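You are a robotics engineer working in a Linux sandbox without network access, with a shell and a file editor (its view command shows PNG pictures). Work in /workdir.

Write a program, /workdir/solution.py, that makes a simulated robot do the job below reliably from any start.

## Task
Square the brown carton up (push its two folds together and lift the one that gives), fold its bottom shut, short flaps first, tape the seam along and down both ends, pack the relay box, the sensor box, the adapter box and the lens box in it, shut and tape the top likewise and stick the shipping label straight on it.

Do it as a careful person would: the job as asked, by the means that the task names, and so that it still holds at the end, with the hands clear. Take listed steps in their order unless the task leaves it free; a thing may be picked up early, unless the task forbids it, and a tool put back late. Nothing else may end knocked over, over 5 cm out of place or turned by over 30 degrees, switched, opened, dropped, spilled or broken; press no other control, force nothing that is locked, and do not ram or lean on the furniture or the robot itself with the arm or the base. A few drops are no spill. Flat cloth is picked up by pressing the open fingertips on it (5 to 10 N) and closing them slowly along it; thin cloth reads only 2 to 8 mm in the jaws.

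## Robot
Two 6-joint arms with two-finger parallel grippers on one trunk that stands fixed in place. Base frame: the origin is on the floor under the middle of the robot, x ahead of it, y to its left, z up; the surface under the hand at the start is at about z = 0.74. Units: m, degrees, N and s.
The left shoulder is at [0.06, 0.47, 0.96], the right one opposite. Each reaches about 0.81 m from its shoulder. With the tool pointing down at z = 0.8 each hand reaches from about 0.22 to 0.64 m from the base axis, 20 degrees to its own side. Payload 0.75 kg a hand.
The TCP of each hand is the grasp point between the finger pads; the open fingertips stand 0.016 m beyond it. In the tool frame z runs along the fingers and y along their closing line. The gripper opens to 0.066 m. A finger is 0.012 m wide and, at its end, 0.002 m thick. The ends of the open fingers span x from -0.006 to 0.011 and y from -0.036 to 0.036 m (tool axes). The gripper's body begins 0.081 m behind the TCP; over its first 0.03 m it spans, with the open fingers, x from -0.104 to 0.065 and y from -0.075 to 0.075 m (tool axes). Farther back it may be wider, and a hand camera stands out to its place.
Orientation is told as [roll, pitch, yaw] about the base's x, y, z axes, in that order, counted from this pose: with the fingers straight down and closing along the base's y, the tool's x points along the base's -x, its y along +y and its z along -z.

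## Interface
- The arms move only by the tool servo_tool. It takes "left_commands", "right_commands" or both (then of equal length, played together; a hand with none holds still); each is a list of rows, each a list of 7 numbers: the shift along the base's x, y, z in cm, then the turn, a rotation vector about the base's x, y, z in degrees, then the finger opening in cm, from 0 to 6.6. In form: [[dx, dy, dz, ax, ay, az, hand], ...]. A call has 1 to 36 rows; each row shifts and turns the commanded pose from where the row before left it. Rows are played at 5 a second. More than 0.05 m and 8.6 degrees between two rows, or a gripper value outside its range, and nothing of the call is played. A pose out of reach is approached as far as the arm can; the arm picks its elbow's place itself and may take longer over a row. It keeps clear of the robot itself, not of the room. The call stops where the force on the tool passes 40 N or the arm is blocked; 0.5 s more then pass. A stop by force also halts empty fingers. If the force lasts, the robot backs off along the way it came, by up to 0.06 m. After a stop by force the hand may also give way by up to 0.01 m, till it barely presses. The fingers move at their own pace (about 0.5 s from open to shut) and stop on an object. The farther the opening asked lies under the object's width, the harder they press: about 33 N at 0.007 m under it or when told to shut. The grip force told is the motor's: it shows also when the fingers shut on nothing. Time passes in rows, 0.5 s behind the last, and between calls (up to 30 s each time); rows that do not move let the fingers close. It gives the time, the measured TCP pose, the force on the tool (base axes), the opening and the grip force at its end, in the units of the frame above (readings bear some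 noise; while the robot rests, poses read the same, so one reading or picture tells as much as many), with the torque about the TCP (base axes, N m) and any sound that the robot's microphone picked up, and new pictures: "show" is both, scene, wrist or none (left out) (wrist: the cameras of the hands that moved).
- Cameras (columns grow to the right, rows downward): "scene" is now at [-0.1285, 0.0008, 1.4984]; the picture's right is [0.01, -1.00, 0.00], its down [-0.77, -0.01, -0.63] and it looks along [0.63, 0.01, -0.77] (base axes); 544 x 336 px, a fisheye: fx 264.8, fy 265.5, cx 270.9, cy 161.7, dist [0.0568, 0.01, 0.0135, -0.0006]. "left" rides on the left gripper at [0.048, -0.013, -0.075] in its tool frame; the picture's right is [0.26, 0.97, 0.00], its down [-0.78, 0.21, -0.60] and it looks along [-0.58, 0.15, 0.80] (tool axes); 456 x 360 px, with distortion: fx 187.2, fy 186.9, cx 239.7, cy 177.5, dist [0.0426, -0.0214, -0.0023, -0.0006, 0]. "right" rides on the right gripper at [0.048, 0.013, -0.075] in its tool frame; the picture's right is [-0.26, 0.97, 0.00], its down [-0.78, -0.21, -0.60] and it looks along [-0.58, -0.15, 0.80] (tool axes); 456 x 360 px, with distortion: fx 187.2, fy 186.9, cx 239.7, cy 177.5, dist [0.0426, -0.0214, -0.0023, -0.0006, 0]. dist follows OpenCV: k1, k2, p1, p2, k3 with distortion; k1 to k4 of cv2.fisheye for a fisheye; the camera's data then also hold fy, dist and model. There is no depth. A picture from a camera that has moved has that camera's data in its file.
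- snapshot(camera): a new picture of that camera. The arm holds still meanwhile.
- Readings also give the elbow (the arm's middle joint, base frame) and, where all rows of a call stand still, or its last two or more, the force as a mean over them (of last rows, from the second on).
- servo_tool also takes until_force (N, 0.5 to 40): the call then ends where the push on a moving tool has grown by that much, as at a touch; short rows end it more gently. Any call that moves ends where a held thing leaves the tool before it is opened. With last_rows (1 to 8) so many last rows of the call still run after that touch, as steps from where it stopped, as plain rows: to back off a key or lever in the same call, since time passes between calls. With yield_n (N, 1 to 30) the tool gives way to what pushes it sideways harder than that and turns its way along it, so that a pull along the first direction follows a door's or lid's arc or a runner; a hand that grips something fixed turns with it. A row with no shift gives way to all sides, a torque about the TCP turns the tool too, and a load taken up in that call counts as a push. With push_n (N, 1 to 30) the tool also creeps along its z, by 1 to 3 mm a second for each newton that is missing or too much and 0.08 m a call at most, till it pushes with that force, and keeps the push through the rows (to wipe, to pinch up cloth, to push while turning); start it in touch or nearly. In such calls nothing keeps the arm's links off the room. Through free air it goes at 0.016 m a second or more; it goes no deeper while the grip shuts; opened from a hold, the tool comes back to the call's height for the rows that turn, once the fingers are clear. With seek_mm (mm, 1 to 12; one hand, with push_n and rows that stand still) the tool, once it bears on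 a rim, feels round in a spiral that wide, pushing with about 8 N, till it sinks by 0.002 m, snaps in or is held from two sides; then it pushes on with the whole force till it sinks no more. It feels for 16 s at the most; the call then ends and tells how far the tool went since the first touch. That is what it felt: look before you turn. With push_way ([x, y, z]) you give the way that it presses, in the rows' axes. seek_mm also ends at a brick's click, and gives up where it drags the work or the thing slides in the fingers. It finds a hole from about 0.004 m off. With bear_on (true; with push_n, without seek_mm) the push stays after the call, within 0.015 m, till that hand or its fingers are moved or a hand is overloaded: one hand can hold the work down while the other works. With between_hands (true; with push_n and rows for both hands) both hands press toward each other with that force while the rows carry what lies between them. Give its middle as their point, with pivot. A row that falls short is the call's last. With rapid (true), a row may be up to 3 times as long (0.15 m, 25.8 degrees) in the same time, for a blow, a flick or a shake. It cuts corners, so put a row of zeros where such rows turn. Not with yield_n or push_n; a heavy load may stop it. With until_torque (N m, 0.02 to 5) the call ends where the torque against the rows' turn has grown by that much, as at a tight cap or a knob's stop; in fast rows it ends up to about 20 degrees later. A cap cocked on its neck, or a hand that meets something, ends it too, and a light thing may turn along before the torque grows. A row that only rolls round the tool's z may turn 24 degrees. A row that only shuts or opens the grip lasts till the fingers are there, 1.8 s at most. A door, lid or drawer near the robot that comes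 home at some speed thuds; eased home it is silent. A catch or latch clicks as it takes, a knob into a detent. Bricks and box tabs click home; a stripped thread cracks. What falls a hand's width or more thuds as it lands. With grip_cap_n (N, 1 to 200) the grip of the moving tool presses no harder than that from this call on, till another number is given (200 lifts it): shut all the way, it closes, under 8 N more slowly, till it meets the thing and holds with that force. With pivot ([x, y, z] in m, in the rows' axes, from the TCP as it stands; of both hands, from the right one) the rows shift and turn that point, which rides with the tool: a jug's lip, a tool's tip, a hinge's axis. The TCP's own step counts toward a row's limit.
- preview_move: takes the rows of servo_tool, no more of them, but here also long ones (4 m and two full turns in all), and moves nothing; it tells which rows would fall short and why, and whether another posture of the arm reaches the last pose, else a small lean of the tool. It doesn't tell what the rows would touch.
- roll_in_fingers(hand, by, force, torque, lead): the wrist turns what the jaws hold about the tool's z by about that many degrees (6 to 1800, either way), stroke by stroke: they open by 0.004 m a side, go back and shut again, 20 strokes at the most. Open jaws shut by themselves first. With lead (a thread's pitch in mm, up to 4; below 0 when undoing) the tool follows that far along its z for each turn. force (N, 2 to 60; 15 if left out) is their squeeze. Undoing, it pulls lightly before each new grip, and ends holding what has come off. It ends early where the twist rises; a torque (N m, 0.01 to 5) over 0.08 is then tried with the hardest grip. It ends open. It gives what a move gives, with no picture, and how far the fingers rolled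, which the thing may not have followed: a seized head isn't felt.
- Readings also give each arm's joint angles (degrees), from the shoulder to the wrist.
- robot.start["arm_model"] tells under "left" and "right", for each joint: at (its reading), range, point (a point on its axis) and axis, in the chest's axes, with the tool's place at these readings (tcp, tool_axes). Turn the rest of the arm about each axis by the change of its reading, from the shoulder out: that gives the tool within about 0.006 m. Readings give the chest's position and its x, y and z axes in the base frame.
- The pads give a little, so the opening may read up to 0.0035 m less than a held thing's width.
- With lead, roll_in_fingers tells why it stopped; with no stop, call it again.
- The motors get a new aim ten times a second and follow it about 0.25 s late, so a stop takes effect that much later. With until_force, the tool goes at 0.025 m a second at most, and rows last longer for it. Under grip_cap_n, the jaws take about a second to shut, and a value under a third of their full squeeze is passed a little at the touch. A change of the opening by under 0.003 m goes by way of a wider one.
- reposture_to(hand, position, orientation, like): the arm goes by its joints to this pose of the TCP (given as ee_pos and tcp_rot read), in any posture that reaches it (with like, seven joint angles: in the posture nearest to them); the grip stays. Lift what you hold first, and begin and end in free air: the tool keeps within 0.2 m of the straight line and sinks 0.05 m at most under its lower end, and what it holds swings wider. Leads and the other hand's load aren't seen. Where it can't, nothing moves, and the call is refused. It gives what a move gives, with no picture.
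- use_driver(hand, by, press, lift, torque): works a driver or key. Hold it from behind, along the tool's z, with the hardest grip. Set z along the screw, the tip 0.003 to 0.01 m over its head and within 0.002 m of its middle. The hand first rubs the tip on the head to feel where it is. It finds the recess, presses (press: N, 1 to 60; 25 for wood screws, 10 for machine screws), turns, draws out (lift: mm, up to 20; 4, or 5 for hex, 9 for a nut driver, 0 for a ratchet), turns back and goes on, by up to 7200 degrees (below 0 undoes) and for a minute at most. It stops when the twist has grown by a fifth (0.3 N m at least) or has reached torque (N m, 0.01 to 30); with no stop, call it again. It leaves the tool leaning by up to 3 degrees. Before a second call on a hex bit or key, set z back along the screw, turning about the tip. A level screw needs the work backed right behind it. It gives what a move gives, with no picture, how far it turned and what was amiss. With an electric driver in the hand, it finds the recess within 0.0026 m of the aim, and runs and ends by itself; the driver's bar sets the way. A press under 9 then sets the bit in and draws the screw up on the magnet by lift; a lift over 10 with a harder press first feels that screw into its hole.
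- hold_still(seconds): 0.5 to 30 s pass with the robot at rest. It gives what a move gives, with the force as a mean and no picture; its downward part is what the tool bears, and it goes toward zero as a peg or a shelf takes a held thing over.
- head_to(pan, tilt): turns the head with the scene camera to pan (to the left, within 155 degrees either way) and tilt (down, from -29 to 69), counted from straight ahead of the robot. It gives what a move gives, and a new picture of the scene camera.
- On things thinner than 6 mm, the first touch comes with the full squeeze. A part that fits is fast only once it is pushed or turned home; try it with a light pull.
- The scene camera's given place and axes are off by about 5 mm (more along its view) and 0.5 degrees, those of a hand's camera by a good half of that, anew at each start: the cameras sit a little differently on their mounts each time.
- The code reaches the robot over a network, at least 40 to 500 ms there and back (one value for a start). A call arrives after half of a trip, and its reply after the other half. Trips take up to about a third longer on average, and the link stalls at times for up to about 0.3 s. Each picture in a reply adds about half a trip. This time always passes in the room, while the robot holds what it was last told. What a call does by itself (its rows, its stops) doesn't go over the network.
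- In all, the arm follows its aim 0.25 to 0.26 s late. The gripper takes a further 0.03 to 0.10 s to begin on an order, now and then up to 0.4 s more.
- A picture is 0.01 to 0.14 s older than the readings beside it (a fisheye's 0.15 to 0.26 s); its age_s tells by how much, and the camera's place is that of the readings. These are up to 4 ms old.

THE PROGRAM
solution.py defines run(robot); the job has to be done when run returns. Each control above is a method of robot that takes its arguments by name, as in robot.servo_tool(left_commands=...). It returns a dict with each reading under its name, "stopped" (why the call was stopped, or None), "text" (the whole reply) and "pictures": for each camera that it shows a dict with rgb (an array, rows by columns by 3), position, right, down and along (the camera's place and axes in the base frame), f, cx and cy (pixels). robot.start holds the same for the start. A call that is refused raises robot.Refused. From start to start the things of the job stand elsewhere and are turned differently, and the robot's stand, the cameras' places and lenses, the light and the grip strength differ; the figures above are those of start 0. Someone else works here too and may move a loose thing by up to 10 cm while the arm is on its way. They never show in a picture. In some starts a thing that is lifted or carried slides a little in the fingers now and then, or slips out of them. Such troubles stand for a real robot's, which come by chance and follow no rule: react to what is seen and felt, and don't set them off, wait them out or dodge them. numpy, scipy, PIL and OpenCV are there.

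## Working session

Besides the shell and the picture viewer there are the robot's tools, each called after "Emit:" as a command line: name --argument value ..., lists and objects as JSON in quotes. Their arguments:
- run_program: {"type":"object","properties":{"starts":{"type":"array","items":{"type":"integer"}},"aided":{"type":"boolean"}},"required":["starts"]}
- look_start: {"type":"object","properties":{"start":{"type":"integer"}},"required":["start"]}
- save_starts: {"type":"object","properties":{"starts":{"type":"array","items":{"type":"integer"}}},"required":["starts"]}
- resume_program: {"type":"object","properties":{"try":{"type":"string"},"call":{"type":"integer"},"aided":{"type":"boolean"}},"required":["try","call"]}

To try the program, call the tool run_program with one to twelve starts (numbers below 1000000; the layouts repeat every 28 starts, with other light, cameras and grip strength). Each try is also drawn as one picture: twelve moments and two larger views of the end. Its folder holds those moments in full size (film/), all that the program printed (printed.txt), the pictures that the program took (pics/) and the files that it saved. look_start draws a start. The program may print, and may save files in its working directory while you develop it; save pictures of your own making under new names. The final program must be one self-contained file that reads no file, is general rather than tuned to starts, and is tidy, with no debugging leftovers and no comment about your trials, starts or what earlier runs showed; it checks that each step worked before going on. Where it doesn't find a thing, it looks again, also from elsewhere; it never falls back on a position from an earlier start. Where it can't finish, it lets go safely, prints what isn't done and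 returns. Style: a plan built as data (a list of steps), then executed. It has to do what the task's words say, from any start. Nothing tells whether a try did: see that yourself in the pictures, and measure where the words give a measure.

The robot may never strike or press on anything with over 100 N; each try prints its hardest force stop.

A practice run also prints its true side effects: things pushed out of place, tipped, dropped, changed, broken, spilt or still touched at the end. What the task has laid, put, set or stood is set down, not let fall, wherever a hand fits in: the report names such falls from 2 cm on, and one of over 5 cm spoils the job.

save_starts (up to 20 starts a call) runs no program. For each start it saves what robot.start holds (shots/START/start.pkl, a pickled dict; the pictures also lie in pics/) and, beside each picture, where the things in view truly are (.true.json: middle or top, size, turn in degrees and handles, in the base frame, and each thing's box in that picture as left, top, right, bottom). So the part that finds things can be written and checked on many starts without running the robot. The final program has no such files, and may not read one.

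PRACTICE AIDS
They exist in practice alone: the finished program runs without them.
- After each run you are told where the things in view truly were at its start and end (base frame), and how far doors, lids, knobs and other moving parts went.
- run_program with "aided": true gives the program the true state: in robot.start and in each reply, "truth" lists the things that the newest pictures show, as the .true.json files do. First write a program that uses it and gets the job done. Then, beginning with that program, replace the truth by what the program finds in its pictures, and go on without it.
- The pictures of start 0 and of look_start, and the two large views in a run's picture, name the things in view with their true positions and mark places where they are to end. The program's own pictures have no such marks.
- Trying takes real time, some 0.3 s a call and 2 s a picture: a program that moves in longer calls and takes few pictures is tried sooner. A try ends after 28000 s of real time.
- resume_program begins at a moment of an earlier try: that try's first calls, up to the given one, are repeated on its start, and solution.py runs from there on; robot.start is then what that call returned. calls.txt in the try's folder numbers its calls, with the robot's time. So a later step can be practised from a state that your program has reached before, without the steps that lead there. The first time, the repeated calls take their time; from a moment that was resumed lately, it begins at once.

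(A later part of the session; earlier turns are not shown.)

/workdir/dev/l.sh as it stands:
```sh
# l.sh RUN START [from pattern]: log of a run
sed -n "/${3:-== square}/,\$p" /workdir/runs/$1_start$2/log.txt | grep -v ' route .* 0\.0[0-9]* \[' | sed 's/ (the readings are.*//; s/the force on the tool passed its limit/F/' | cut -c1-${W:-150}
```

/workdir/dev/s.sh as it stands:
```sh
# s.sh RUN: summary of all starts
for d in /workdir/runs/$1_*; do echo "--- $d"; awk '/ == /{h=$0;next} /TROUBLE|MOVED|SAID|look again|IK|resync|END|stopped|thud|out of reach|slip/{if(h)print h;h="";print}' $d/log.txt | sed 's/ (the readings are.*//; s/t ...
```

Emit:
run_program --starts '[22,4,1,9,2,5,10,15]' --aided true

```text
start 22: the program ran to its end; ended at 851 s after 377 calls; force stops 0; side effects: none; picture: runs/047_start22/film.png
truly, at the start (base frame, m): brown carton middle [0.41, 0.03, 0.742], turned -90.0 degrees; relay box middle [0.47, 0.22, 0.755], turned 3.0 degrees; brown carton inside top [0.365, 0.03, 0.818], turned -90.0 degrees; sensor box middle [0.335, 0.22, 0.756], turned -2.0 degrees; adapter box middle [0.605, 0.08, 0.757], turned -86.0 degrees; lens box middle [0.595, 0.21, 0.762], turned -5.0 degrees; shipping label middle [0.635, -0.115, 0.815], turned -90.0 degrees; brown carton back bottom flap middle [0.321, -0.12, 0.751], turned to 0.0 degrees (shut 90.0, open 0.0); brown carton back wall middle [0.41, -0.12, 0.751], turned to 178.0 degrees (shut 90.0, open 0.0); brown carton front bottom flap middle [0.321, 0.03, 0.742], turned to 0.0 degrees (shut 90.0, open 0.0); brown carton left bottom flap middle [0.325, 0.06, 0.748], turned to 0.0 degrees (shut 90.0, open 0.0); brown carton back top flap middle [0.499, -0.12,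 0.751], turned to 0.0 degrees (shut 90.0, open 0.0); brown carton left wall middle [0.41, 0.06, 0.748], turned to 2.0 degrees (shut 90.0, open 0.0); brown carton front top flap middle [0.499, 0.03, 0.742], turned to 0.0 degrees (shut 90.0, open 0.0); brown carton left top flap middle [0.495, 0.06, 0.748], turned to 0.0 degrees (shut 90.0, open 0.0); red tape gun middle [0.459, -0.313, 0.769], turned 5.0 degrees
truly, at the end (base frame, m): brown carton middle [0.406, 0.087, 0.792], turned -67.0 degrees; shipping label middle [0.316, 0.037, 0.845], turned 23.0 degrees; brown carton right top flap middle [0.362, -0.003, 0.839], turned to 90.0 degrees (shut 90.0, open 0.0); brown carton right wall middle [0.375, -0.039, 0.792], turned to 92.0 degrees (shut 90.0, open 0.0); brown carton back top flap middle [0.298, 0.048, 0.843], turned to 90.3 degrees (shut 90.0, open 0.0); brown carton front top flap middle [0.371, 0.072, 0.843], turned to 90.3 degrees (shut 90.0, open 0.0); brown carton back wall middle [0.262, 0.033, 0.792], turned to 88.0 degrees (shut 90.0, open 0.0); brown carton left top flap middle [0.307, 0.123, 0.839], turned to 90.0 degrees (shut 90.0, open 0.0); red tape gun middle [0.458, -0.312, 0.769], turned 5.0 degrees; brown carton left wall middle [0.293, 0.158, 0.792], turned to 92.0 degrees (shut 90.0, open 0.0); label feeder middle [0.661, -0.115, 0.777], turned -90.0 degrees
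truly, parts that move: brown carton back bottom flap turns from 90 (shut) to 0 (open) degrees: 0 at the start, -0.3 to 90.3 on the way, 90 at the end; brown carton back wall turns from 90 (shut) to 0 (open) degrees: 178 at the start, 45 to 178 on the way, 88 at the end; brown carton front bottom flap turns from 90 (shut) to 0 (open) degrees: 0 at the start, 0 to 90.3 on the way, 90 at the end; brown carton left bottom flap turns from 90 (shut) to 0 (open) degrees: 0 at the start, 0 to 141.1 on the way, 89.7 at the end; brown carton back top flap turns from 90 (shut) to 0 (open) degrees: 0 at the start, -62.1 to 90.3 on the way, 90.3 at the end; brown carton left wall turns from 90 (shut) to 0 (open) degrees: 2 at the start, 2 to 135 on the way, 92 at the end; brown carton front top flap turns from 90 (shut) to 0 (open) degrees: 0 at the start, -66.4 to 90.3 on the way, 90.3 at the end; brown carton left top flap turns from 90 (shut) to 0 (open) degrees: 0 at the start, 0 to 123.1 on the way, 90 at the end
The carton is packed, taped and labelled.

start 4: the program ran to its end; ended at 738 s after 321 calls; force stops 1, the hardest at 40 N; side effects: ship carton back top is still touched; ship gun is still touched; picture: runs/047_start4/film.png
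truly, at the start (base frame, m): brown carton middle [0.345, 0.023, 0.742], turned -81.0 degrees; relay box middle [0.482, 0.182, 0.755], turned 3.0 degrees; brown carton inside top [0.301, 0.016, 0.818], turned -81.0 degrees; sensor box middle [0.356, 0.232, 0.756], turned 0.0 degrees; adapter box middle [0.606, 0.094, 0.757], turned -72.0 degrees; lens box middle [0.643, 0.211, 0.762], turned 10.0 degrees; shipping label middle [0.659, -0.119, 0.815], turned -70.0 degrees; brown carton back wall middle [0.368, -0.125, 0.751], turned to 178.0 degrees (shut 90.0, open 0.0); brown carton back bottom flap middle [0.28, -0.139, 0.751], turned to 0.0 degrees (shut 90.0, open 0.0); brown carton left wall middle [0.341, 0.053, 0.748], turned to 2.0 degrees (shut 90.0, open 0.0); brown carton back top flap middle [0.456, -0.112, 0.751], turned to 0.0 degrees (shut 90.0, open 0.0); brown carton front bottom flap middle [0.257, 0.009, 0.742], turned to 0.0 degrees (shut 90.0, open 0.0); brown carton left bottom flap middle [0.257, 0.04, 0.748], turned to 0.0 degrees (shut 90.0, open 0.0); brown carton left top flap middle [0.425, 0.066, 0.748], turned to 0.0 degrees (shut 90.0, open 0.0); brown carton front top flap middle [0.433, 0.036, 0.742], turned to 0.0 degrees (shut 90.0, open 0.0); red tape gun middle [0.451, -0.302, 0.769], turned 9.0 degrees
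truly, at the end (base frame, m): brown carton middle [0.28, -0.035, 0.792], turned 105.0 degrees; relay box middle [0.327, -0.066, 0.762], turned 105.0 degrees; brown carton inside top [0.354, -0.015, 0.748], turned 105.0 degrees; sensor box middle [0.398, -0.049, 0.763], turned 106.0 degrees; adapter box middle [0.378, 0.043, 0.764], turned -75.0 degrees; lens box middle [0.315, 0.028, 0.77], turned -75.0 degrees; shipping label middle [0.659, -0.119, 0.815], turned -70.0 degrees; brown carton right top flap middle [0.336, 0.048, 0.839], turned to 90.0 degrees (shut 90.0, open 0.0); brown carton right wall middle [0.328, 0.085, 0.792], turned to 92.4 degrees (shut 90.0, open 0.0); red tape gun middle [0.414, -0.296, 0.922], turned 105.0 degrees; brown carton back top flap middle [0.393, -0.011, 0.843], turned to 90.3 degrees (shut 90.0, open 0.0); brown carton right bottom flap middle [0.336, 0.048, 0.745], turned to 89.7 degrees (shut 90.0, open 0.0); brown carton back wall middle [0.43, -0.001, 0.792], turned to 87.6 degrees (shut 90.0, open 0.0); brown carton front top flap middle [0.261, -0.04, 0.875], turned to -32.2 degrees (shut 90.0, open 0.0); brown carton back bottom flap middle [0.393, -0.011, 0.742], turned to 90.0 degrees (shut 90.0, open 0.0); brown carton front bottom flap middle [0.317, -0.025, 0.742], turned to 90.0 degrees (shut 90.0, open 0.0)
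truly, parts that move: brown carton back wall turns from 90 (shut) to 0 (open) degrees: 178 at the start, 45 to 178 on the way, 87.6 at the end; brown carton back bottom flap turns from 90 (shut) to 0 (open) degrees: 0 at the start, -0.2 to 90.3 on the way, 90 at the end; brown carton left wall turns from 90 (shut) to 0 (open) degrees: 2 at the start, 2 to 135 on the way, 92.4 at the end; brown carton back top flap turns from 90 (shut) to 0 (open) degrees: 0 at the start, -65.2 to 90.3 on the way, 90.3 at the end; brown carton front bottom flap turns from 90 (shut) to 0 (open) degrees: 0 at the start, 0 to 90.3 on the way, 90 at the end; brown carton left bottom flap turns from 90 (shut) to 0 (open) degrees: 0 at the start, 0 to 141.5 on the way, 89.8 at the end; brown carton left top flap turns from 90 (shut) to 0 (open) degrees: 0 at the start, 0 to 125.8 on the way, 89.7 at the end; brown carton front top flap turns from 90 (shut) to 0 (open) degrees: 0 at the start, -68 to 1.7 on the way, -32.2 at the end
Failed: tape the top seam from one end

start 1: the program ran to its end; ended at 659 s after 280 calls; force stops 0; side effects: ship carton back top is still touched; ship carton front top is still touched; ship gun is still touched; picture: runs/047_start1/film.png
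truly, at the start (base frame, m): brown carton middle [0.417, 0.009, 0.742], turned -88.0 degrees; relay box middle [0.459, 0.214, 0.755], turned 2.0 degrees; brown carton inside top [0.373, 0.007, 0.818], turned -88.0 degrees; sensor box middle [0.342, 0.193, 0.756], turned -12.0 degrees; adapter box middle [0.65, 0.117, 0.757], turned -81.0 degrees; lens box middle [0.608, 0.206, 0.762], turned -7.0 degrees; shipping label middle [0.631, -0.11, 0.815], turned -80.0 degrees; brown carton back bottom flap middle [0.333, -0.144, 0.751], turned to 0.0 degrees (shut 90.0, open 0.0); brown carton back wall middle [0.422, -0.141, 0.751], turned to 178.0 degrees (shut 90.0, open 0.0); brown carton front bottom flap middle [0.328, 0.006, 0.742], turned to 0.0 degrees (shut 90.0, open 0.0); brown carton left bottom flap middle [0.331, 0.036, 0.748], turned to 0.0 degrees (shut 90.0, open 0.0); brown carton left wall middle [0.416, 0.039, 0.748], turned to 2.0 degrees (shut 90.0, open 0.0); brown carton back top flap middle [0.511, -0.138, 0.751], turned to 0.0 degrees (shut 90.0, open 0.0); brown carton front top flap middle [0.506, 0.012, 0.742], turned to 0.0 degrees (shut 90.0, open 0.0); brown carton left top flap middle [0.501, 0.042, 0.748], turned to 0.0 degrees (shut 90.0, open 0.0); red tape gun middle [0.416, -0.311, 0.769], turned 4.0 degrees
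truly, at the end (base frame, m): brown carton middle [0.281, -0.039, 0.792], turned 107.0 degrees; relay box middle [0.329, -0.066, 0.762], turned 107.0 degrees; brown carton inside top [0.355, -0.016, 0.748], turned 107.0 degrees; sensor box middle [0.399, -0.049, 0.763], turned 107.0 degrees; adapter box middle [0.377, 0.039, 0.764], turned -73.0 degrees; lens box middle [0.314, 0.022, 0.77], turned -73.0 degrees; shipping label middle [0.631, -0.11, 0.815], turned -80.0 degrees; brown carton right top flap middle [0.334, 0.046, 0.839], turned to 90.0 degrees (shut 90.0, open 0.0); brown carton right wall middle [0.325, 0.083, 0.792], turned to 92.2 degrees (shut 90.0, open 0.0); red tape gun middle [0.41, -0.344, 0.923], turned 150.0 degrees; brown carton front top flap middle [0.318, -0.027, 0.843], turned to 90.3 degrees (shut 90.0, open 0.0); brown carton back top flap middle [0.393, -0.011, 0.843], turned to 90.3 degrees (shut 90.0, open 0.0); brown carton right bottom flap middle [0.334, 0.046, 0.745], turned to 89.7 degrees (shut 90.0, open 0.0); brown carton back wall middle [0.43, 0.0, 0.792], turned to 87.8 degrees (shut 90.0, open 0.0); brown carton front bottom flap middle [0.318, -0.028, 0.742], turned to 90.0 degrees (shut 90.0, open 0.0); brown carton back bottom flap middle [0.393, -0.011, 0.742], turned to 90.0 degrees (shut 90.0, open 0.0)
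truly, parts that move: brown carton back bottom flap turns from 90 (shut) to 0 (open) degrees: 0 at the start, -0.2 to 90.3 on the way, 90 at the end; brown carton back wall turns from 90 (shut) to 0 (open) degrees: 178 at the start, 45 to 178 on the way, 87.8 at the end; brown carton front bottom flap turns from 90 (shut) to 0 (open) degrees: 0 at the start, 0 to 90.3 on the way, 90 at the end; brown carton left bottom flap turns from 90 (shut) to 0 (open) degrees: 0 at the start, 0 to 141.7 on the way, 89.7 at the end; brown carton left wall turns from 90 (shut) to 0 (open) degrees: 2 at the start, 2 to 135 on the way, 92.4 at the end; brown carton back top flap turns from 90 (shut) to 0 (open) degrees: 0 at the start, -62.3 to 90.3 on the way, 90.3 at the end; brown carton front top flap turns from 90 (shut) to 0 (open) degrees: 0 at the start, -65.9 to 90.3 on the way, 90.3 at the end; brown carton left top flap turns from 90 (shut) to 0 (open) degrees: 0 at the start, 0 to 122.9 on the way, 90 at the end
Failed: tape the top seam from one end

start 9: the program ran to its end; ended at 769 s after 324 calls; force stops 0; side effects: ship gun is still touched; picture: runs/047_start9/film.png
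truly, at the start (base frame, m): brown carton middle [0.377, 0.022, 0.742], turned -77.0 degrees; relay box middle [0.49, 0.222, 0.755], turned 8.0 degrees; brown carton inside top [0.333, 0.011, 0.818], turned -77.0 degrees; sensor box middle [0.309, 0.203, 0.756], turned 8.0 degrees; adapter box middle [0.557, 0.122, 0.757], turned -63.0 degrees; lens box middle [0.652, 0.203, 0.762], turned 20.0 degrees; shipping label middle [0.619, -0.11, 0.815], turned -69.0 degrees; brown carton back bottom flap middle [0.325, -0.145, 0.751], turned to 0.0 degrees (shut 90.0, open 0.0); brown carton back wall middle [0.412, -0.124, 0.751], turned to 178.0 degrees (shut 90.0, open 0.0); brown carton front bottom flap middle [0.29, 0.001, 0.742], turned to 0.0 degrees (shut 90.0, open 0.0); brown carton left bottom flap middle [0.287, 0.031, 0.748], turned to 0.0 degrees (shut 90.0, open 0.0); brown carton left wall middle [0.37, 0.051, 0.748], turned to 2.0 degrees (shut 90.0, open 0.0); brown carton back top flap middle [0.498, -0.103, 0.751], turned to 0.0 degrees (shut 90.0, open 0.0); brown carton left top flap middle [0.452, 0.071, 0.748], turned to 0.0 degrees (shut 90.0, open 0.0); brown carton front top flap middle [0.463, 0.043, 0.742], turned to 0.0 degrees (shut 90.0, open 0.0); red tape gun middle [0.501, -0.289, 0.769], turned 4.0 degrees
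truly, at the end (base frame, m): brown carton middle [0.284, -0.04, 0.792], turned 107.0 degrees; relay box middle [0.333, -0.064, 0.762], turned 106.0 degrees; brown carton inside top [0.358, -0.018, 0.748], turned 107.0 degrees; sensor box middle [0.402, -0.049, 0.763], turned 106.0 degrees; adapter box middle [0.377, 0.043, 0.764], turned 107.0 degrees; lens box middle [0.317, 0.026, 0.77], turned -74.0 degrees; shipping label middle [0.619, -0.11, 0.815], turned -69.0 degrees; red tape gun middle [0.33, 0.01, 1.016], turned 106.0 degrees; brown carton front top flap middle [0.321, -0.029, 0.843], turned to 90.3 degrees (shut 90.0, open 0.0); brown carton back top flap middle [0.396, -0.012, 0.843], turned to 90.3 degrees (shut 90.0, open 0.0); brown carton right top flap middle [0.338, 0.045, 0.839], turned to 90.0 degrees (shut 90.0, open 0.0); brown carton left top flap middle [0.38, -0.086, 0.839], turned to 90.0 degrees (shut 90.0, open 0.0); brown carton right wall middle [0.328, 0.082, 0.792], turned to 92.2 degrees (shut 90.0, open 0.0); brown carton back wall middle [0.433, -0.001, 0.792], turned to 87.8 degrees (shut 90.0, open 0.0); brown carton left wall middle [0.389, -0.123, 0.792], turned to 92.2 degrees (shut 90.0, open 0.0); brown carton right bottom flap middle [0.338, 0.045, 0.745], turned to 89.7 degrees (shut 90.0, open 0.0)
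truly, parts that move: brown carton back bottom flap turns from 90 (shut) to 0 (open) degrees: 0 at the start, -0.4 to 90.3 on the way, 90 at the end; brown carton back wall turns from 90 (shut) to 0 (open) degrees: 178 at the start, 45 to 178 on the way, 87.8 at the end; brown carton front bottom flap turns from 90 (shut) to 0 (open) degrees: 0 at the start, 0 to 90.3 on the way, 90 at the end; brown carton left bottom flap turns from 90 (shut) to 0 (open) degrees: 0 at the start, 0 to 139.3 on the way, 89.7 at the end; brown carton left wall turns from 90 (shut) to 0 (open) degrees: 2 at the start, 2 to 135 on the way, 92.2 at the end; brown carton back top flap turns from 90 (shut) to 0 (open) degrees: 0 at the start, -65.4 to 90.3 on the way, 90.3 at the end; brown carton left top flap turns from 90 (shut) to 0 (open) degrees: 0 at the start, 0 to 127.4 on the way, 90 at the end; brown carton front top flap turns from 90 (shut) to 0 (open) degrees: 0 at the start, -65.6 to 90.3 on the way, 90.3 at the end
Failed: tape the top seam from one end

start 2: the program ran to its end; ended at 677 s after 294 calls; force stops 1, the hardest at 40 N; side effects: ship carton back top is still touched; ship gun is still touched; picture: runs/047_start2/film.png
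truly, at the start (base frame, m): relay box middle [0.495, 0.196, 0.755], turned 2.0 degrees; brown carton inside top [0.333, 0.049, 0.818], turned -89.0 degrees; sensor box middle [0.336, 0.225, 0.756], turned 10.0 degrees; adapter box middle [0.61, 0.071, 0.757], turned -99.0 degrees; lens box middle [0.643, 0.176, 0.762], turned 2.0 degrees; shipping label middle [0.651, -0.126, 0.815], turned -72.0 degrees; brown carton back bottom flap middle [0.29, -0.102, 0.751], turned to 0.0 degrees (shut 90.0, open 0.0); brown carton back wall middle [0.379, -0.101, 0.751], turned to 178.0 degrees (shut 90.0, open 0.0); brown carton left bottom flap middle [0.292, 0.078, 0.748], turned to 0.0 degrees (shut 90.0, open 0.0); brown carton front bottom flap middle [0.289, 0.048, 0.742], turned to 0.0 degrees (shut 90.0, open 0.0); brown carton left wall middle [0.377, 0.079, 0.748], turned to 2.0 degrees (shut 90.0, open 0.0); brown carton back top flap middle [0.468, -0.1, 0.751], turned to 0.0 degrees (shut 90.0, open 0.0); brown carton left top flap middle [0.462, 0.08, 0.748], turned to 0.0 degrees (shut 90.0, open 0.0); red tape gun middle [0.418, -0.297, 0.769], turned 3.0 degrees; brown carton front top flap middle [0.466, 0.05, 0.742], turned to 0.0 degrees (shut 90.0, open 0.0)
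truly, at the end (base frame, m): brown carton middle [0.288, -0.035, 0.792], turned 108.0 degrees; relay box middle [0.337, -0.064, 0.762], turned 108.0 degrees; brown carton inside top [0.361, -0.012, 0.748], turned 108.0 degrees; sensor box middle [0.407, -0.044, 0.763], turned 106.0 degrees; adapter box middle [0.38, 0.048, 0.764], turned 108.0 degrees; lens box middle [0.318, 0.03, 0.77], turned -71.0 degrees; shipping label middle [0.651, -0.126, 0.815], turned -72.0 degrees; brown carton right top flap middle [0.34, 0.05, 0.84], turned to 89.4 degrees (shut 90.0, open 0.0); red tape gun middle [0.427, -0.342, 0.923], turned 159.0 degrees; brown carton right wall middle [0.33, 0.087, 0.792], turned to 92.3 degrees (shut 90.0, open 0.0); brown carton back top flap middle [0.4, -0.006, 0.845], turned to 87.3 degrees (shut 90.0, open 0.0); brown carton right bottom flap middle [0.34, 0.05, 0.745], turned to 89.7 degrees (shut 90.0, open 0.0); brown carton back wall middle [0.436, 0.006, 0.792], turned to 87.7 degrees (shut 90.0, open 0.0); brown carton front top flap middle [0.269, -0.042, 0.875], turned to -32.0 degrees (shut 90.0, open 0.0); brown carton back bottom flap middle [0.4, -0.006, 0.742], turned to 90.0 degrees (shut 90.0, open 0.0); brown carton front bottom flap middle [0.325, -0.024, 0.742], turned to 90.0 degrees (shut 90.0, open 0.0)
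truly, parts that move: brown carton back bottom flap turns from 90 (shut) to 0 (open) degrees: 0 at the start, 0 to 90.3 on the way, 90 at the end; brown carton back wall turns from 90 (shut) to 0 (open) degrees: 178 at the start, 45 to 178 on the way, 87.7 at the end; brown carton left bottom flap turns from 90 (shut) to 0 (open) degrees: 0 at the start, 0 to 142.8 on the way, 89.7 at the end; brown carton front bottom flap turns from 90 (shut) to 0 (open) degrees: 0 at the start, 0 to 90.3 on the way, 90 at the end; brown carton left wall turns from 90 (shut) to 0 (open) degrees: 2 at the start, 2 to 135 on the way, 92.4 at the end; brown carton back top flap turns from 90 (shut) to 0 (open) degrees: 0 at the start, -66.6 to 87.3 on the way, 87.3 at the end; brown carton left top flap turns from 90 (shut) to 0 (open) degrees: 0 at the start, 0 to 123.3 on the way, 89.6 at the end; brown carton front top flap turns from 90 (shut) to 0 (open) degrees: 0 at the start, -67.8 to 1.5 on the way, -32 at the end
Failed: tape the top seam from one end

start 5: the program ran to its end; ended at 921 s after 418 calls; force stops 1, the hardest at 41 N; side effects: ship gun is still touched; picture: runs/047_start5/film.png
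truly, at the start (base frame, m): brown carton middle [0.402, 0.022, 0.742], turned -109.0 degrees; relay box middle [0.474, 0.197, 0.755], turned -1.0 degrees; brown carton inside top [0.36, 0.036, 0.818], turned -109.0 degrees; sensor box middle [0.35, 0.23, 0.756], turned 15.0 degrees; adapter box middle [0.632, 0.107, 0.757], turned -60.0 degrees; lens box middle [0.623, 0.21, 0.762], turned 23.0 degrees; shipping label middle [0.672, -0.107, 0.815], turned -105.0 degrees; brown carton back bottom flap middle [0.269, -0.091, 0.751], turned to 0.0 degrees (shut 90.0, open 0.0); brown carton back wall middle [0.353, -0.12, 0.751], turned to 178.0 degrees (shut 90.0, open 0.0); brown carton back top flap middle [0.437, -0.149, 0.751], turned to 0.0 degrees (shut 90.0, open 0.0); brown carton front bottom flap middle [0.318, 0.051, 0.742], turned to 0.0 degrees (shut 90.0, open 0.0); brown carton left bottom flap middle [0.332, 0.078, 0.748], turned to 0.0 degrees (shut 90.0, open 0.0); brown carton left wall middle [0.412, 0.05, 0.748], turned to 2.0 degrees (shut 90.0, open 0.0); brown carton front top flap middle [0.486, -0.008, 0.742], turned to 0.0 degrees (shut 90.0, open 0.0); brown carton left top flap middle [0.492, 0.022, 0.748], turned to 0.0 degrees (shut 90.0, open 0.0); red tape gun middle [0.464, -0.293, 0.769], turned 2.0 degrees
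truly, at the end (base frame, m): brown carton middle [0.456, -0.026, 0.792], turned -70.0 degrees; relay box middle [0.405, -0.003, 0.762], turned -71.0 degrees; brown carton inside top [0.384, -0.053, 0.748], turned -70.0 degrees; sensor box middle [0.339, -0.024, 0.763], turned -71.0 degrees; adapter box middle [0.368, -0.112, 0.764], turned 111.0 degrees; lens box middle [0.429, -0.094, 0.77], turned 110.0 degrees; shipping label middle [0.672, -0.107, 0.815], turned -105.0 degrees; red tape gun middle [0.354, -0.019, 1.019], turned 109.0 degrees; brown carton back top flap middle [0.346, -0.061, 0.843], turned to 90.3 degrees (shut 90.0, open 0.0); brown carton front top flap middle [0.42, -0.039, 0.843], turned to 90.3 degrees (shut 90.0, open 0.0); brown carton left top flap middle [0.358, 0.014, 0.839], turned to 90.0 degrees (shut 90.0, open 0.0); brown carton right top flap middle [0.407, -0.114, 0.839], turned to 90.0 degrees (shut 90.0, open 0.0); brown carton back wall middle [0.31, -0.074, 0.792], turned to 88.2 degrees (shut 90.0, open 0.0); brown carton left wall middle [0.347, 0.05, 0.792], turned to 91.8 degrees (shut 90.0, open 0.0); brown carton right wall middle [0.419, -0.151, 0.792], turned to 91.8 degrees (shut 90.0, open 0.0); brown carton left bottom flap middle [0.358, 0.014, 0.745], turned to 89.7 degrees (shut 90.0, open 0.0)
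truly, parts that move: brown carton back bottom flap turns from 90 (shut) to 0 (open) degrees: 0 at the start, -0.5 to 90.3 on the way, 90 at the end; brown carton back wall turns from 90 (shut) to 0 (open) degrees: 178 at the start, 45 to 178 on the way, 88.2 at the end; brown carton back top flap turns from 90 (shut) to 0 (open) degrees: 0 at the start, -63.6 to 90.3 on the way, 90.3 at the end; brown carton front bottom flap turns from 90 (shut) to 0 (open) degrees: 0 at the start, 0 to 90.3 on the way, 90 at the end; brown carton left bottom flap turns from 90 (shut) to 0 (open) degrees: 0 at the start, 0 to 137.3 on the way, 89.7 at the end; brown carton left wall turns from 90 (shut) to 0 (open) degrees: 2 at the start, 2 to 135 on the way, 91.8 at the end; brown carton front top flap turns from 90 (shut) to 0 (open) degrees: 0 at the start, -65.2 to 90.3 on the way, 90.3 at the end; brown carton left top flap turns from 90 (shut) to 0 (open) degrees: 0 at the start, 0 to 123.3 on the way, 90 at the end
Failed: tape the top seam from the other end

start 10: the program ran to its end; ended at 304 s after 134 calls; force stops 1, the hardest at 40 N; side effects: none; picture: runs/047_start10/film.png
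truly, at the start (base frame, m): brown carton middle [0.419, 0.025, 0.742], turned -72.0 degrees; relay box middle [0.467, 0.225, 0.755], turned -9.0 degrees; brown carton inside top [0.376, 0.011, 0.818], turned -72.0 degrees; sensor box middle [0.345, 0.191, 0.756], turned 4.0 degrees; adapter box middle [0.606, 0.07, 0.757], turned -65.0 degrees; lens box middle [0.592, 0.173, 0.762], turned 24.0 degrees; shipping label middle [0.675, -0.144, 0.815], turned -89.0 degrees; brown carton back bottom flap middle [0.379, -0.145, 0.751], turned to 0.0 degrees (shut 90.0, open 0.0); brown carton front bottom flap middle [0.334, -0.002, 0.742], turned to 0.0 degrees (shut 90.0, open 0.0); brown carton left bottom flap middle [0.329, 0.028, 0.748], turned to 0.0 degrees (shut 90.0, open 0.0); brown carton left wall middle [0.409, 0.053, 0.748], turned to 2.0 degrees (shut 90.0, open 0.0); brown carton left top flap middle [0.49, 0.079, 0.748], turned to 0.0 degrees (shut 90.0, open 0.0); brown carton back wall middle [0.464, -0.118, 0.751], turned to 178.0 degrees (shut 90.0, open 0.0); brown carton front top flap middle [0.503, 0.051, 0.742], turned to 0.0 degrees (shut 90.0, open 0.0); red tape gun middle [0.444, -0.292, 0.769], turned 1.0 degrees; brown carton back top flap middle [0.548, -0.091, 0.751], turned to 0.0 degrees (shut 90.0, open 0.0)
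truly, at the end (base frame, m): relay box middle [0.467, 0.225, 0.755], turned -9.0 degrees; brown carton inside top [0.335, 0.045, 0.818], turned -85.0 degrees; sensor box middle [0.343, 0.196, 0.756], turned 5.0 degrees; adapter box middle [0.606, 0.07, 0.757], turned -65.0 degrees; lens box middle [0.592, 0.173, 0.762], turned 24.0 degrees; shipping label middle [0.675, -0.144, 0.815], turned -89.0 degrees; brown carton back bottom flap middle [0.303, -0.093, 0.812], turned to -0.0 degrees (shut 90.0, open 0.0); brown carton back wall middle [0.391, -0.085, 0.812], turned to 153.9 degrees (shut 90.0, open 0.0); brown carton right bottom flap middle [0.31, -0.131, 0.775], turned to 0.1 degrees (shut 90.0, open 0.0); brown carton back top flap middle [0.48, -0.077, 0.812], turned to 0.1 degrees (shut 90.0, open 0.0); brown carton left bottom flap middle [0.292, 0.08, 0.778], turned to 0.0 degrees (shut 90.0, open 0.0); red tape gun middle [0.445, -0.293, 0.769], turned 0.0 degrees; brown carton front bottom flap middle [0.291, 0.041, 0.743], turned to 1.2 degrees (shut 90.0, open 0.0); brown carton left wall middle [0.377, 0.087, 0.778], turned to 26.1 degrees (shut 90.0, open 0.0); brown carton left top flap middle [0.461, 0.095, 0.779], turned to -0.7 degrees (shut 90.0, open 0.0)
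truly, parts that move: brown carton back bottom flap turns from 90 (shut) to 0 (open) degrees: 0 at the start, 0 to 0 on the way, -0 at the end; brown carton front bottom flap turns from 90 (shut) to 0 (open) degrees: 0 at the start, 0 to 1.2 on the way, 1.2 at the end; brown carton left bottom flap turns from 90 (shut) to 0 (open) degrees: 0 at the start, 0 to 0 on the way, 0 at the end; brown carton left wall turns from 90 (shut) to 0 (open) degrees: 2 at the start, 2 to 82.8 on the way, 26.1 at the end; brown carton left top flap turns from 90 (shut) to 0 (open) degrees: 0 at the start, -0.7 to 0.3 on the way, -0.7 at the end; brown carton back wall turns from 90 (shut) to 0 (open) degrees: 178 at the start, 97.2 to 178 on the way, 153.9 at the end; brown carton front top flap turns from 90 (shut) to 0 (open) degrees: 0 at the start, 0 to 1.1 on the way, 1.1 at the end; brown carton back top flap turns from 90 (shut) to 0 (open) degrees: 0 at the start, 0 to 0.1 on the way, 0.1 at the end
Failed: square the carton up

start 15: the program ran to its end; ended at 308 s after 125 calls; force stops 0; side effects: ship carton back bottom is still touched; ship carton front bottom is still touched; ship gun is still touched; picture: runs/047_start15/film.png
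truly, at the start (base frame, m): brown carton middle [0.422, 0.018, 0.742], turned -77.0 degrees; relay box middle [0.497, 0.199, 0.755], turned -1.0 degrees; brown carton inside top [0.379, 0.008, 0.818], turned -77.0 degrees; sensor box middle [0.327, 0.192, 0.756], turned 2.0 degrees; adapter box middle [0.644, 0.099, 0.757], turned -98.0 degrees; lens box middle [0.627, 0.195, 0.762], turned -2.0 degrees; shipping label middle [0.619, -0.068, 0.815], turned -73.0 degrees; brown carton back bottom flap middle [0.369, -0.148, 0.751], turned to 0.0 degrees (shut 90.0, open 0.0); brown carton back wall middle [0.456, -0.129, 0.751], turned to 178.0 degrees (shut 90.0, open 0.0); brown carton front bottom flap middle [0.336, -0.002, 0.742], turned to 0.0 degrees (shut 90.0, open 0.0); brown carton left bottom flap middle [0.333, 0.028, 0.748], turned to 0.0 degrees (shut 90.0, open 0.0); brown carton left wall middle [0.416, 0.047, 0.748], turned to 2.0 degrees (shut 90.0, open 0.0); brown carton back top flap middle [0.542, -0.109, 0.751], turned to 0.0 degrees (shut 90.0, open 0.0); brown carton left top flap middle [0.498, 0.066, 0.748], turned to 0.0 degrees (shut 90.0, open 0.0); brown carton front top flap middle [0.509, 0.037, 0.742], turned to 0.0 degrees (shut 90.0, open 0.0); red tape gun middle [0.525, -0.291, 0.769], turned 8.0 degrees
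truly, at the end (base frame, m): brown carton middle [0.302, -0.062, 0.866], turned -73.0 degrees; relay box middle [0.497, 0.199, 0.755], turned -1.0 degrees; brown carton inside top [0.375, -0.04, 0.911], turned -73.0 degrees; sensor box middle [0.327, 0.192, 0.756], turned 2.0 degrees; adapter box middle [0.644, 0.099, 0.757], turned -98.0 degrees; lens box middle [0.627, 0.195, 0.762], turned -2.0 degrees; shipping label middle [0.619, -0.068, 0.815], turned -73.0 degrees; brown carton left bottom flap middle [0.356, 0.029, 0.913], turned to 90.0 degrees (shut 90.0, open 0.0); red tape gun middle [0.435, -0.368, 0.994], turned 158.0 degrees; brown carton left wall middle [0.343, 0.065, 0.866], turned to 92.4 degrees (shut 90.0, open 0.0); brown carton back bottom flap middle [0.41, -0.023, 0.917], turned to 90.3 degrees (shut 90.0, open 0.0); brown carton front bottom flap middle [0.338, -0.051, 0.917], turned to 90.3 degrees (shut 90.0, open 0.0); brown carton back wall middle [0.447, -0.012, 0.866], turned to 87.6 degrees (shut 90.0, open 0.0); brown carton left top flap middle [0.344, 0.065, 0.781], turned to 0.0 degrees (shut 90.0, open 0.0); brown carton back top flap middle [0.446, -0.012, 0.778], turned to 0.8 degrees (shut 90.0, open 0.0); brown carton front top flap middle [0.302, -0.062, 0.778], turned to 0.9 degrees (shut 90.0, open 0.0)
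truly, parts that move: brown carton back bottom flap turns from 90 (shut) to 0 (open) degrees: 0 at the start, -0.6 to 90.3 on the way, 90.3 at the end; brown carton back wall turns from 90 (shut) to 0 (open) degrees: 178 at the start, 45 to 178 on the way, 87.6 at the end; brown carton front bottom flap turns from 90 (shut) to 0 (open) degrees: 0 at the start, 0 to 90.3 on the way, 90.3 at the end; brown carton left bottom flap turns from 90 (shut) to 0 (open) degrees: 0 at the start, 0 to 139.7 on the way, 90 at the end; brown carton left wall turns from 90 (shut) to 0 (open) degrees: 2 at the start, 2 to 135 on the way, 92.4 at the end; brown carton back top flap turns from 90 (shut) to 0 (open) degrees: 0 at the start, -1 to 1.5 on the way, 0.8 at the end; brown carton left top flap turns from 90 (shut) to 0 (open) degrees: 0 at the start, 0 to 0 on the way, 0 at the end; brown carton front top flap turns from 90 (shut) to 0 (open) degrees: 0 at the start, 0 to 1.3 on the way, 0.9 at the end
Failed: tape the bottom seam from one end
```

```bash
cd /workdir; sh dev/s.sh 047 | grep -v SAID | cut -c1-135
```

```text
--- /workdir/runs/047_start1
#262 == tape the top seam from one end t=624 17:50:42
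#269 TROUBLE the tape gun does not sit in the fingers as it should
#274 TROUBLE the tape gun does not sit in the fingers as it should
#279 TROUBLE the tape gun does not sit in the fingers as it should
#280 END t=659 17:51:55
--- /workdir/runs/047_start10
#45 == square the carton up t=91 17:35:31
#59   ! ['stopped in row 12 (right hand): F at 40 N
#62 resync left [0.011 1.145] [ 46.  31.  90.  19.  44. -54.] [ 47.  32.  91.  19.  44. -55.]
#101 look again for carton
#108 TROUBLE the carton is not to be seen as it should be
#113 look again for carton
#120 TROUBLE the carton is not to be seen as it should be
#125 look again for carton
#132 TROUBLE the carton is not to be seen as it should be
#134 END t=304 17:41:04
--- /workdir/runs/047_start15
#45 == square the carton up t=91 17:35:29
#63 IK right 0.0 [  25.   17.  137.   78.   24. -124.]
#107 == tape the bottom seam from one end t=268 17:40:27
#114 TROUBLE the tape gun does not sit in the fingers as it should
#119 TROUBLE the tape gun does not sit in the fingers as it should
#124 TROUBLE the tape gun does not sit in the fingers as it should
#125 END t=308 17:42:00
--- /workdir/runs/047_start2
#215 == pack the adapter box t=503 17:47:28
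#216 look again for adapter box
#260 == fold the long top flaps t=597 17:49:48
#266   ! ['stopped in row 7 (right hand): F at 40 N
#274 resync right [0.008 1.352] [ -0. -21. 115.  26.  86. -47.] [  0. -22. 117.  25.  86. -47.]
#276 == tape the top seam from one end t=641 17:50:58
#283 TROUBLE the tape gun does not sit in the fingers as it should
#288 TROUBLE the tape gun does not sit in the fingers as it should
#293 TROUBLE the tape gun does not sit in the fingers as it should
#294 END t=677 17:52:11
--- /workdir/runs/047_start22
#176 == pack the relay box t=417 17:45:20
#181 TROUBLE the relay box was missed
#189   ! ['stopped in row 7 (left hand): the held thing left the tool; the commanded pose is now the measured one']
#189 TROUBLE a move was stopped (stopped in row 7 (left hand): the held thing left the tool; the commanded pose is now the measured one
#199 resync left [0.008 1.448] [ 56.  45.  35.  15.  85. 165.] [ 55.  43.  41.  16.  81. 164.]
#226 == pack the adapter box t=509 17:47:42
#227 look again for adapter box
#229 IK right 0.0278 [ -4.  -7.  53.  32. 125. -27.]
#376 == clear the hands t=847 17:56:56
#377 END t=851 17:56:57
--- /workdir/runs/047_start4
#221 == pack the adapter box t=530 17:47:55
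#222 look again for adapter box
#266 == fold the long top flaps t=624 17:50:13
#272   ! ['stopped in row 6 (right hand): F at 40 N
#281 == tape the top seam from one end t=669 17:51:24
#298 TROUBLE the tape does not take on the carton's end
#309 TROUBLE the tape does not take on the carton's end
#320 TROUBLE the tape does not take on the carton's end
#321 END t=738 17:53:39
--- /workdir/runs/047_start5
#44 == square the carton up t=82 17:35:16
#63   ! ['stopped in row 11 (right hand): F at 41 N
#71 resync left [0.01  1.035] [ 44.  31.  90.  20.  46. -59.] [ 44.  32.  91.  21.  45. -60.]
#78 resync right [0.01  1.183] [ 38.  24. 103.  23.  41. -67.] [ 39.  25. 104.  24.  41. -67.]
#294 == tape the top seam from one end t=666 17:52:02
#317 TROUBLE the tape is not cut
#320 resync left [0.012 1.758] [ 46.  12. 112.  53.  29. -76.] [ 46.  13. 112.  53.  29. -77.]
#356 == tape the top seam from the other end t=799 17:56:00
#374 TROUBLE the tape is not cut
#377 resync left [0.014 1.519] [ 48.  19. 101.  47.  31. -69.] [ 48.  20. 102.  47.  31. -69.]
#395 TROUBLE the tape is not cut
#398 resync left [0.013 1.631] [ 48.  19. 101.  47.  31. -69.] [ 48.  20. 102.  47.  30. -69.]
#416 TROUBLE the tape is not cut
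#418 END t=920 17:59:31
--- /workdir/runs/047_start9
#257 == tape the top seam from one end t=632 17:51:09
#280 TROUBLE the tape is not cut
#283 resync left [0.011 1.072] [ 47.  12. 111.  51.  29. -74.] [ 47.  13. 111.  52.  29. -76.]
#301 TROUBLE the tape is not cut
#304 resync left [0.014 1.607] [ 47.  11. 112.  53.  29. -76.] [ 47.  13. 111.  52.  29. -76.]
#322 TROUBLE the tape is not cut
#324 END t=769 17:55:12
```

```bash
cd /workdir && for s in 1 2 15 22 4 5 9; do echo "-- $s"; grep " held " runs/047_start$s/log.txt | cut -c1-80 | sed 's/  */ /g' | awk 'NR<=4||/q0\.[0-4]/||(NR>9&&NR<15)' | head -9; done; echo; W=120 sh dev/l.sh 047 9 "== tape the top" | head -24;  W=120 sh dev/l.sh 047 22 "== pack the relay" | head -22
```

```text
-- 1
#103 held [-181. 33. -15.] g30 tw-0.3 q0.57 gap21.9 [ 3. 2. -5.]
#107 held [-181. 33. -17.] g49 tw0.2 q0.71 gap21.9 [ 3. 5. -1.]
#111 held [-181. 34. -17.] g49 tw-1.0 q0.72 gap21.9 [ 5. 2. -2.]
#122 held [-181. 33. -17.] g49 tw-0.1 q0.75 gap21.9 [ 7. 0. -1.]
#269 held [-187. 32. -3.] g20 tw-0.6 q0.28 gap21.6 [ 11. 4. -22.]
#274 held [-193. 33. -1.] g35 tw-0.3 q0.25 gap21.6 [ 17. 31. -14.]
#279 held [-181. 32. 3.] g31 tw-0.7 q0.23 gap21.6 [24. 23. -9.]
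-- 2
#108 held [-178. 32. -13.] g22 tw-1.2 q0.48 gap21.7 [-4. -3. -8.]
#112 held [-178. 34. -18.] g42 tw0.5 q0.66 gap21.7 [-6. -3. 1.]
#116 held [-177. 34. -18.] g43 tw-0.8 q0.64 gap21.7 [-5. -2. -1.]
#127 held [-177. 34. -19.] g42 tw0.3 q0.65 gap21.7 [-6. -0. -1.]
#283 held [-185. 32. -7.] g44 tw-1.6 q0.19 gap21.7 [ 4. -4. -36.]
#288 held [-180. 32. -0.] g43 tw-2.5 q0.21 gap21.7 [ 20. 22. -12.]
#293 held [-180. 32. 1.] g43 tw-2.8 q0.21 gap21.7 [ 21. 21. -13.]
-- 15
#114 held [-177. 34. -9.] g47 tw-0.5 q0.18 gap21.8 [ -0. -3. -36.]
#119 held [-195. 33. -5.] g56 tw-2.2 q0.25 gap21.8 [ 21. 41. -21.]
#124 held [-196. 33. -5.] g53 tw-2.0 q0.26 gap21.8 [ 18. 41. -21.]
-- 22
#103 held [-178. 31. -14.] g49 tw-0.1 q0.64 gap21.8 [ 2. -2. -5.]
#107 held [-178. 32. -15.] g49 tw0.6 q0.67 gap21.8 [ 1. -1. -3.]
#111 held [-179. 33. -16.] g50 tw-0.3 q0.71 gap21.8 [ 3. -4. -2.]
#122 held [-179. 32. -16.] g49 tw0.6 q0.69 gap21.8 [ 3. -4. -0.]
#189 TROUBLE a move was stopped (stopped in row 7 (left hand): the held thing le
#189 SAID Trouble: a move was stopped (stopped in row 7 (left hand): the held 
#292 held [-181. 31. -10.] g52 tw-0.1 q0.67 gap21.8 [ 2. -1. -6.]
#296 held [-182. 31. -10.] g51 tw0.4 q0.68 gap21.8 [ 2. -0. -3.]
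#300 held [-183. 33. -11.] g52 tw-0.4 q0.68 gap21.8 [ 3. -2. -2.]
-- 4
#113 held [-180. 32. -16.] g48 tw-0.2 q0.65 gap21.8 [ 2. -3. -4.]
#117 held [-179. 32. -17.] g48 tw0.6 q0.65 gap21.8 [ 2. -3. -2.]
#121 held [-184. 33. -17.] g48 tw0.2 q0.68 gap21.6 [ 4. -4. -1.]
#132 held [-185. 33. -17.] g48 tw0.2 q0.72 gap21.6 [ 4. -4. -1.]
#292 held [-179. 32. -12.] g52 tw0.3 q0.71 gap21.6 [ 2. -2. -1.]
#303 held [-181. 32. -11.] g52 tw-2.6 q0.69 gap22.1 [ 2. -2. -1.]
#314 held [-181. 32. -12.] g52 tw-2.6 q0.68 gap22.1 [ 2. -3. -1.]
-- 5
#136 held [-178. 32. -14.] g49 tw-0.4 q0.63 gap21.8 [-5. -1. -2.]
#140 held [-176. 33. -16.] g50 tw0.4 q0.71 gap21.8 [-6. 0. 1.]
#144 held [-176. 33. -16.] g50 tw-0.7 q0.70 gap21.8 [-6. 1. -0.]
#155 held [-176. 34. -17.] g49 tw0.6 q0.74 gap21.8 [-6. 3. -0.]
#305 held [-176. 33. -15.] g51 tw0.2 q0.69 gap21.8 [-6. -0. 2.]
#309 held [-177. 33. -15.] g51 tw-1.2 q0.69 gap21.8 [-6. 1. 0.]
#326 held [-181. 33. -17.] g47 tw0.3 q0.70 gap21.8 [-6. -0. 1.]
#330 held [-183. 33. -17.] g49 tw-0.8 q0.67 gap21.8 [-6. 0. 0.]
#342 held [-183. 34. -18.] g49 tw0.6 q0.71 gap21.8 [-5. 2. -0.]
-- 9
#103 held [-181. 33. -16.] g48 tw-0.0 q0.67 gap21.8 [ 1. 0. -3.]
#107 held [-179. 33. -17.] g48 tw0.6 q0.68 gap21.8 [-0. 2. 1.]
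#111 held [-179. 33. -19.] g48 tw-0.5 q0.71 gap21.8 [-1. 2. -0.]
#122 held [-180. 33. -18.] g48 tw0.5 q0.73 gap21.8 [ 0. 1. -0.]
#268 held [-181. 33. -17.] g49 tw0.5 q0.69 gap21.8 [-0. 3. 1.]
#272 held [-182. 33. -18.] g48 tw-0.8 q0.69 gap21.8 [-0. 2. -1.]
#289 held [-186. 33. -19.] g47 tw-1.9 q0.62 gap22.1 [-0. 3. 0.]
#293 held [-187. 33. -20.] g47 tw-1.8 q0.65 gap22.1 [-0. 2. -1.]
#310 held [-191. 33. -20.] g45 tw-3.6 q0.63 gap22.4 [0. 3. 1.]

#257 == tape the top seam from one end t=632 17:51:09
#258   see tape gun (643.8 -335.1 769.0 y3.0) q0.91 n89 
#260   see tape gun (644.0 -334.6 769.0 y3.1) q0.87 n80 err [-0. -1.] -1
#264   held [-182.   33.  -15.] g48 tw0.0 q0.65 gap21.8 [ 0.  1. -3.]
#266   see carton (357.4 -18.6 740.0 y16.4) q0.96 n134 err [ 0. -3.] -1 bb:90 bt:90 bw:88 fb:90 ft:90 rb:90 rt:90 rw:92
#268   held [-181.   33.  -17.] g49 tw0.5 q0.69 gap21.8 [-0.  3.  1.]
#269    wall [  -5. -121.  -48.] 
#270    press [  -6. -119.  -48.] heard: rip
#272   held [-182.   33.  -18.] g48 tw-0.8 q0.69 gap21.8 [-0.  2. -1.]
#273   ! ['heard: rip, rip']
#273    middle [ 1. -2. 11.] heard: rip, rip
#280 TROUBLE the tape is not cut
#280   SAID Trouble: the tape is not cut.
#283 resync left [0.011 1.072] [ 47.  12. 111.  51.  29. -74.] [ 47.  13. 111.  52.  29. -76.]
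#285   ! ['heard: snap']
#286   see carton (357.7 -19.0 740.0 y16.4) q0.90 n123 err [ 1. -3.] -1 bt:90 bw:88 fb:90 ft:90 lt:90 rb:90 rt:90 rw:92
#289   held [-186.   33.  -19.] g47 tw-1.9 q0.62 gap22.1 [-0.  3.  0.]
#290    wall [  -4. -121.  -48.] 
#291    press [  -5. -120.  -48.] heard: rip
#292   ! ['heard: rip, rip']
#293   held [-187.   33.  -20.] g47 tw-1.8 q0.65 gap22.1 [-0.  2. -1.]
#294   ! ['heard: rip, rip']
#294    middle [-1. -2. 10.] heard: rip, rip
#301 TROUBLE the tape is not cut
#176 == pack the relay box t=417 17:45:20
#177   see relay box (471.7 218.9 740.0 y3.4) q0.79 n37 err [ 2. -1.] 0
#180   see relay box (470.4 220.1 740.0 y3.0) q0.85 n169 err [0. 0.] 0
#181 TROUBLE the relay box was missed
#181   SAID Trouble: the relay box was missed.
#184   see relay box (482.1 179.2 740.0 y0.4) q0.80 n39 err [ 0. -1.] 0
#187   see relay box (481.8 180.4 740.0 y0.2) q0.95 n192 err [-0.  0.] 0
#189   ! ['stopped in row 7 (left hand): the held thing left the tool; the commanded pose is now the measured one']
#189 TROUBLE a move was stopped (stopped in row 7 (left hand): the held thing left the tool; the commanded pose is now t
#189   SAID Trouble: a move was stopped (stopped in row 7 (left hand): the held thing left the tool; the commanded pose 
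#192   see relay box (482.3 182.2 740.0 y-0.2) q0.78 n38 err [ 1. -1.] -0
#195   see relay box (480.7 183.0 740.0 y-0.3) q0.90 n176 err [-0. -0.] -0
#198   see carton (361.9 -17.1 740.0 y19.2) q0.82 n154 err [ 2. -3.] -1 bb:90 bt:-29 bw:88 fb:90 ft:-31 lt:-0 rb:90 rt:-
#199 resync left [0.008 1.448] [ 56.  45.  35.  15.  85. 165.] [ 55.  43.  41.  16.  81. 164.]
#201   see carton (361.8 -17.3 740.0 y19.2) q0.75 n116 err [ 2. -3.] -1 bt:-29 bw:88 fb:90 ft:-31 lb:90 lt:-0 lw:92 rt:-
#202   in hand [-0. -2.  7.] gap55.7
#205   packed ('r', [-35.0, -41.0, 22.0], 0)
#205 == pack the sensor box t=464 17:46:32
#206   see sensor box (336.4 218.5 740.0 y-2.0) q0.87 n46 err [ 1. -1.] 0
#209   see sensor box (334.9 219.6 740.0 y-2.1) q0.89 n132 err [-0. -0.] -0
#212   see carton (359.7 -19.2 740.0 y19.0) q0.81 n147 err [ 2. -3.] -0 bb:90 bt:-29 bw:88 fb:90 ft:-31 lt:-0 rb:90 rt:-
#214   see carton (359.3 -19.2 740.0 y18.9) q0.76 n125 err [ 1. -3.] -0 bb:90 bt:-29 bw:88 ft:-31 lb:90 lt:-0 lw:92 rt:-
```

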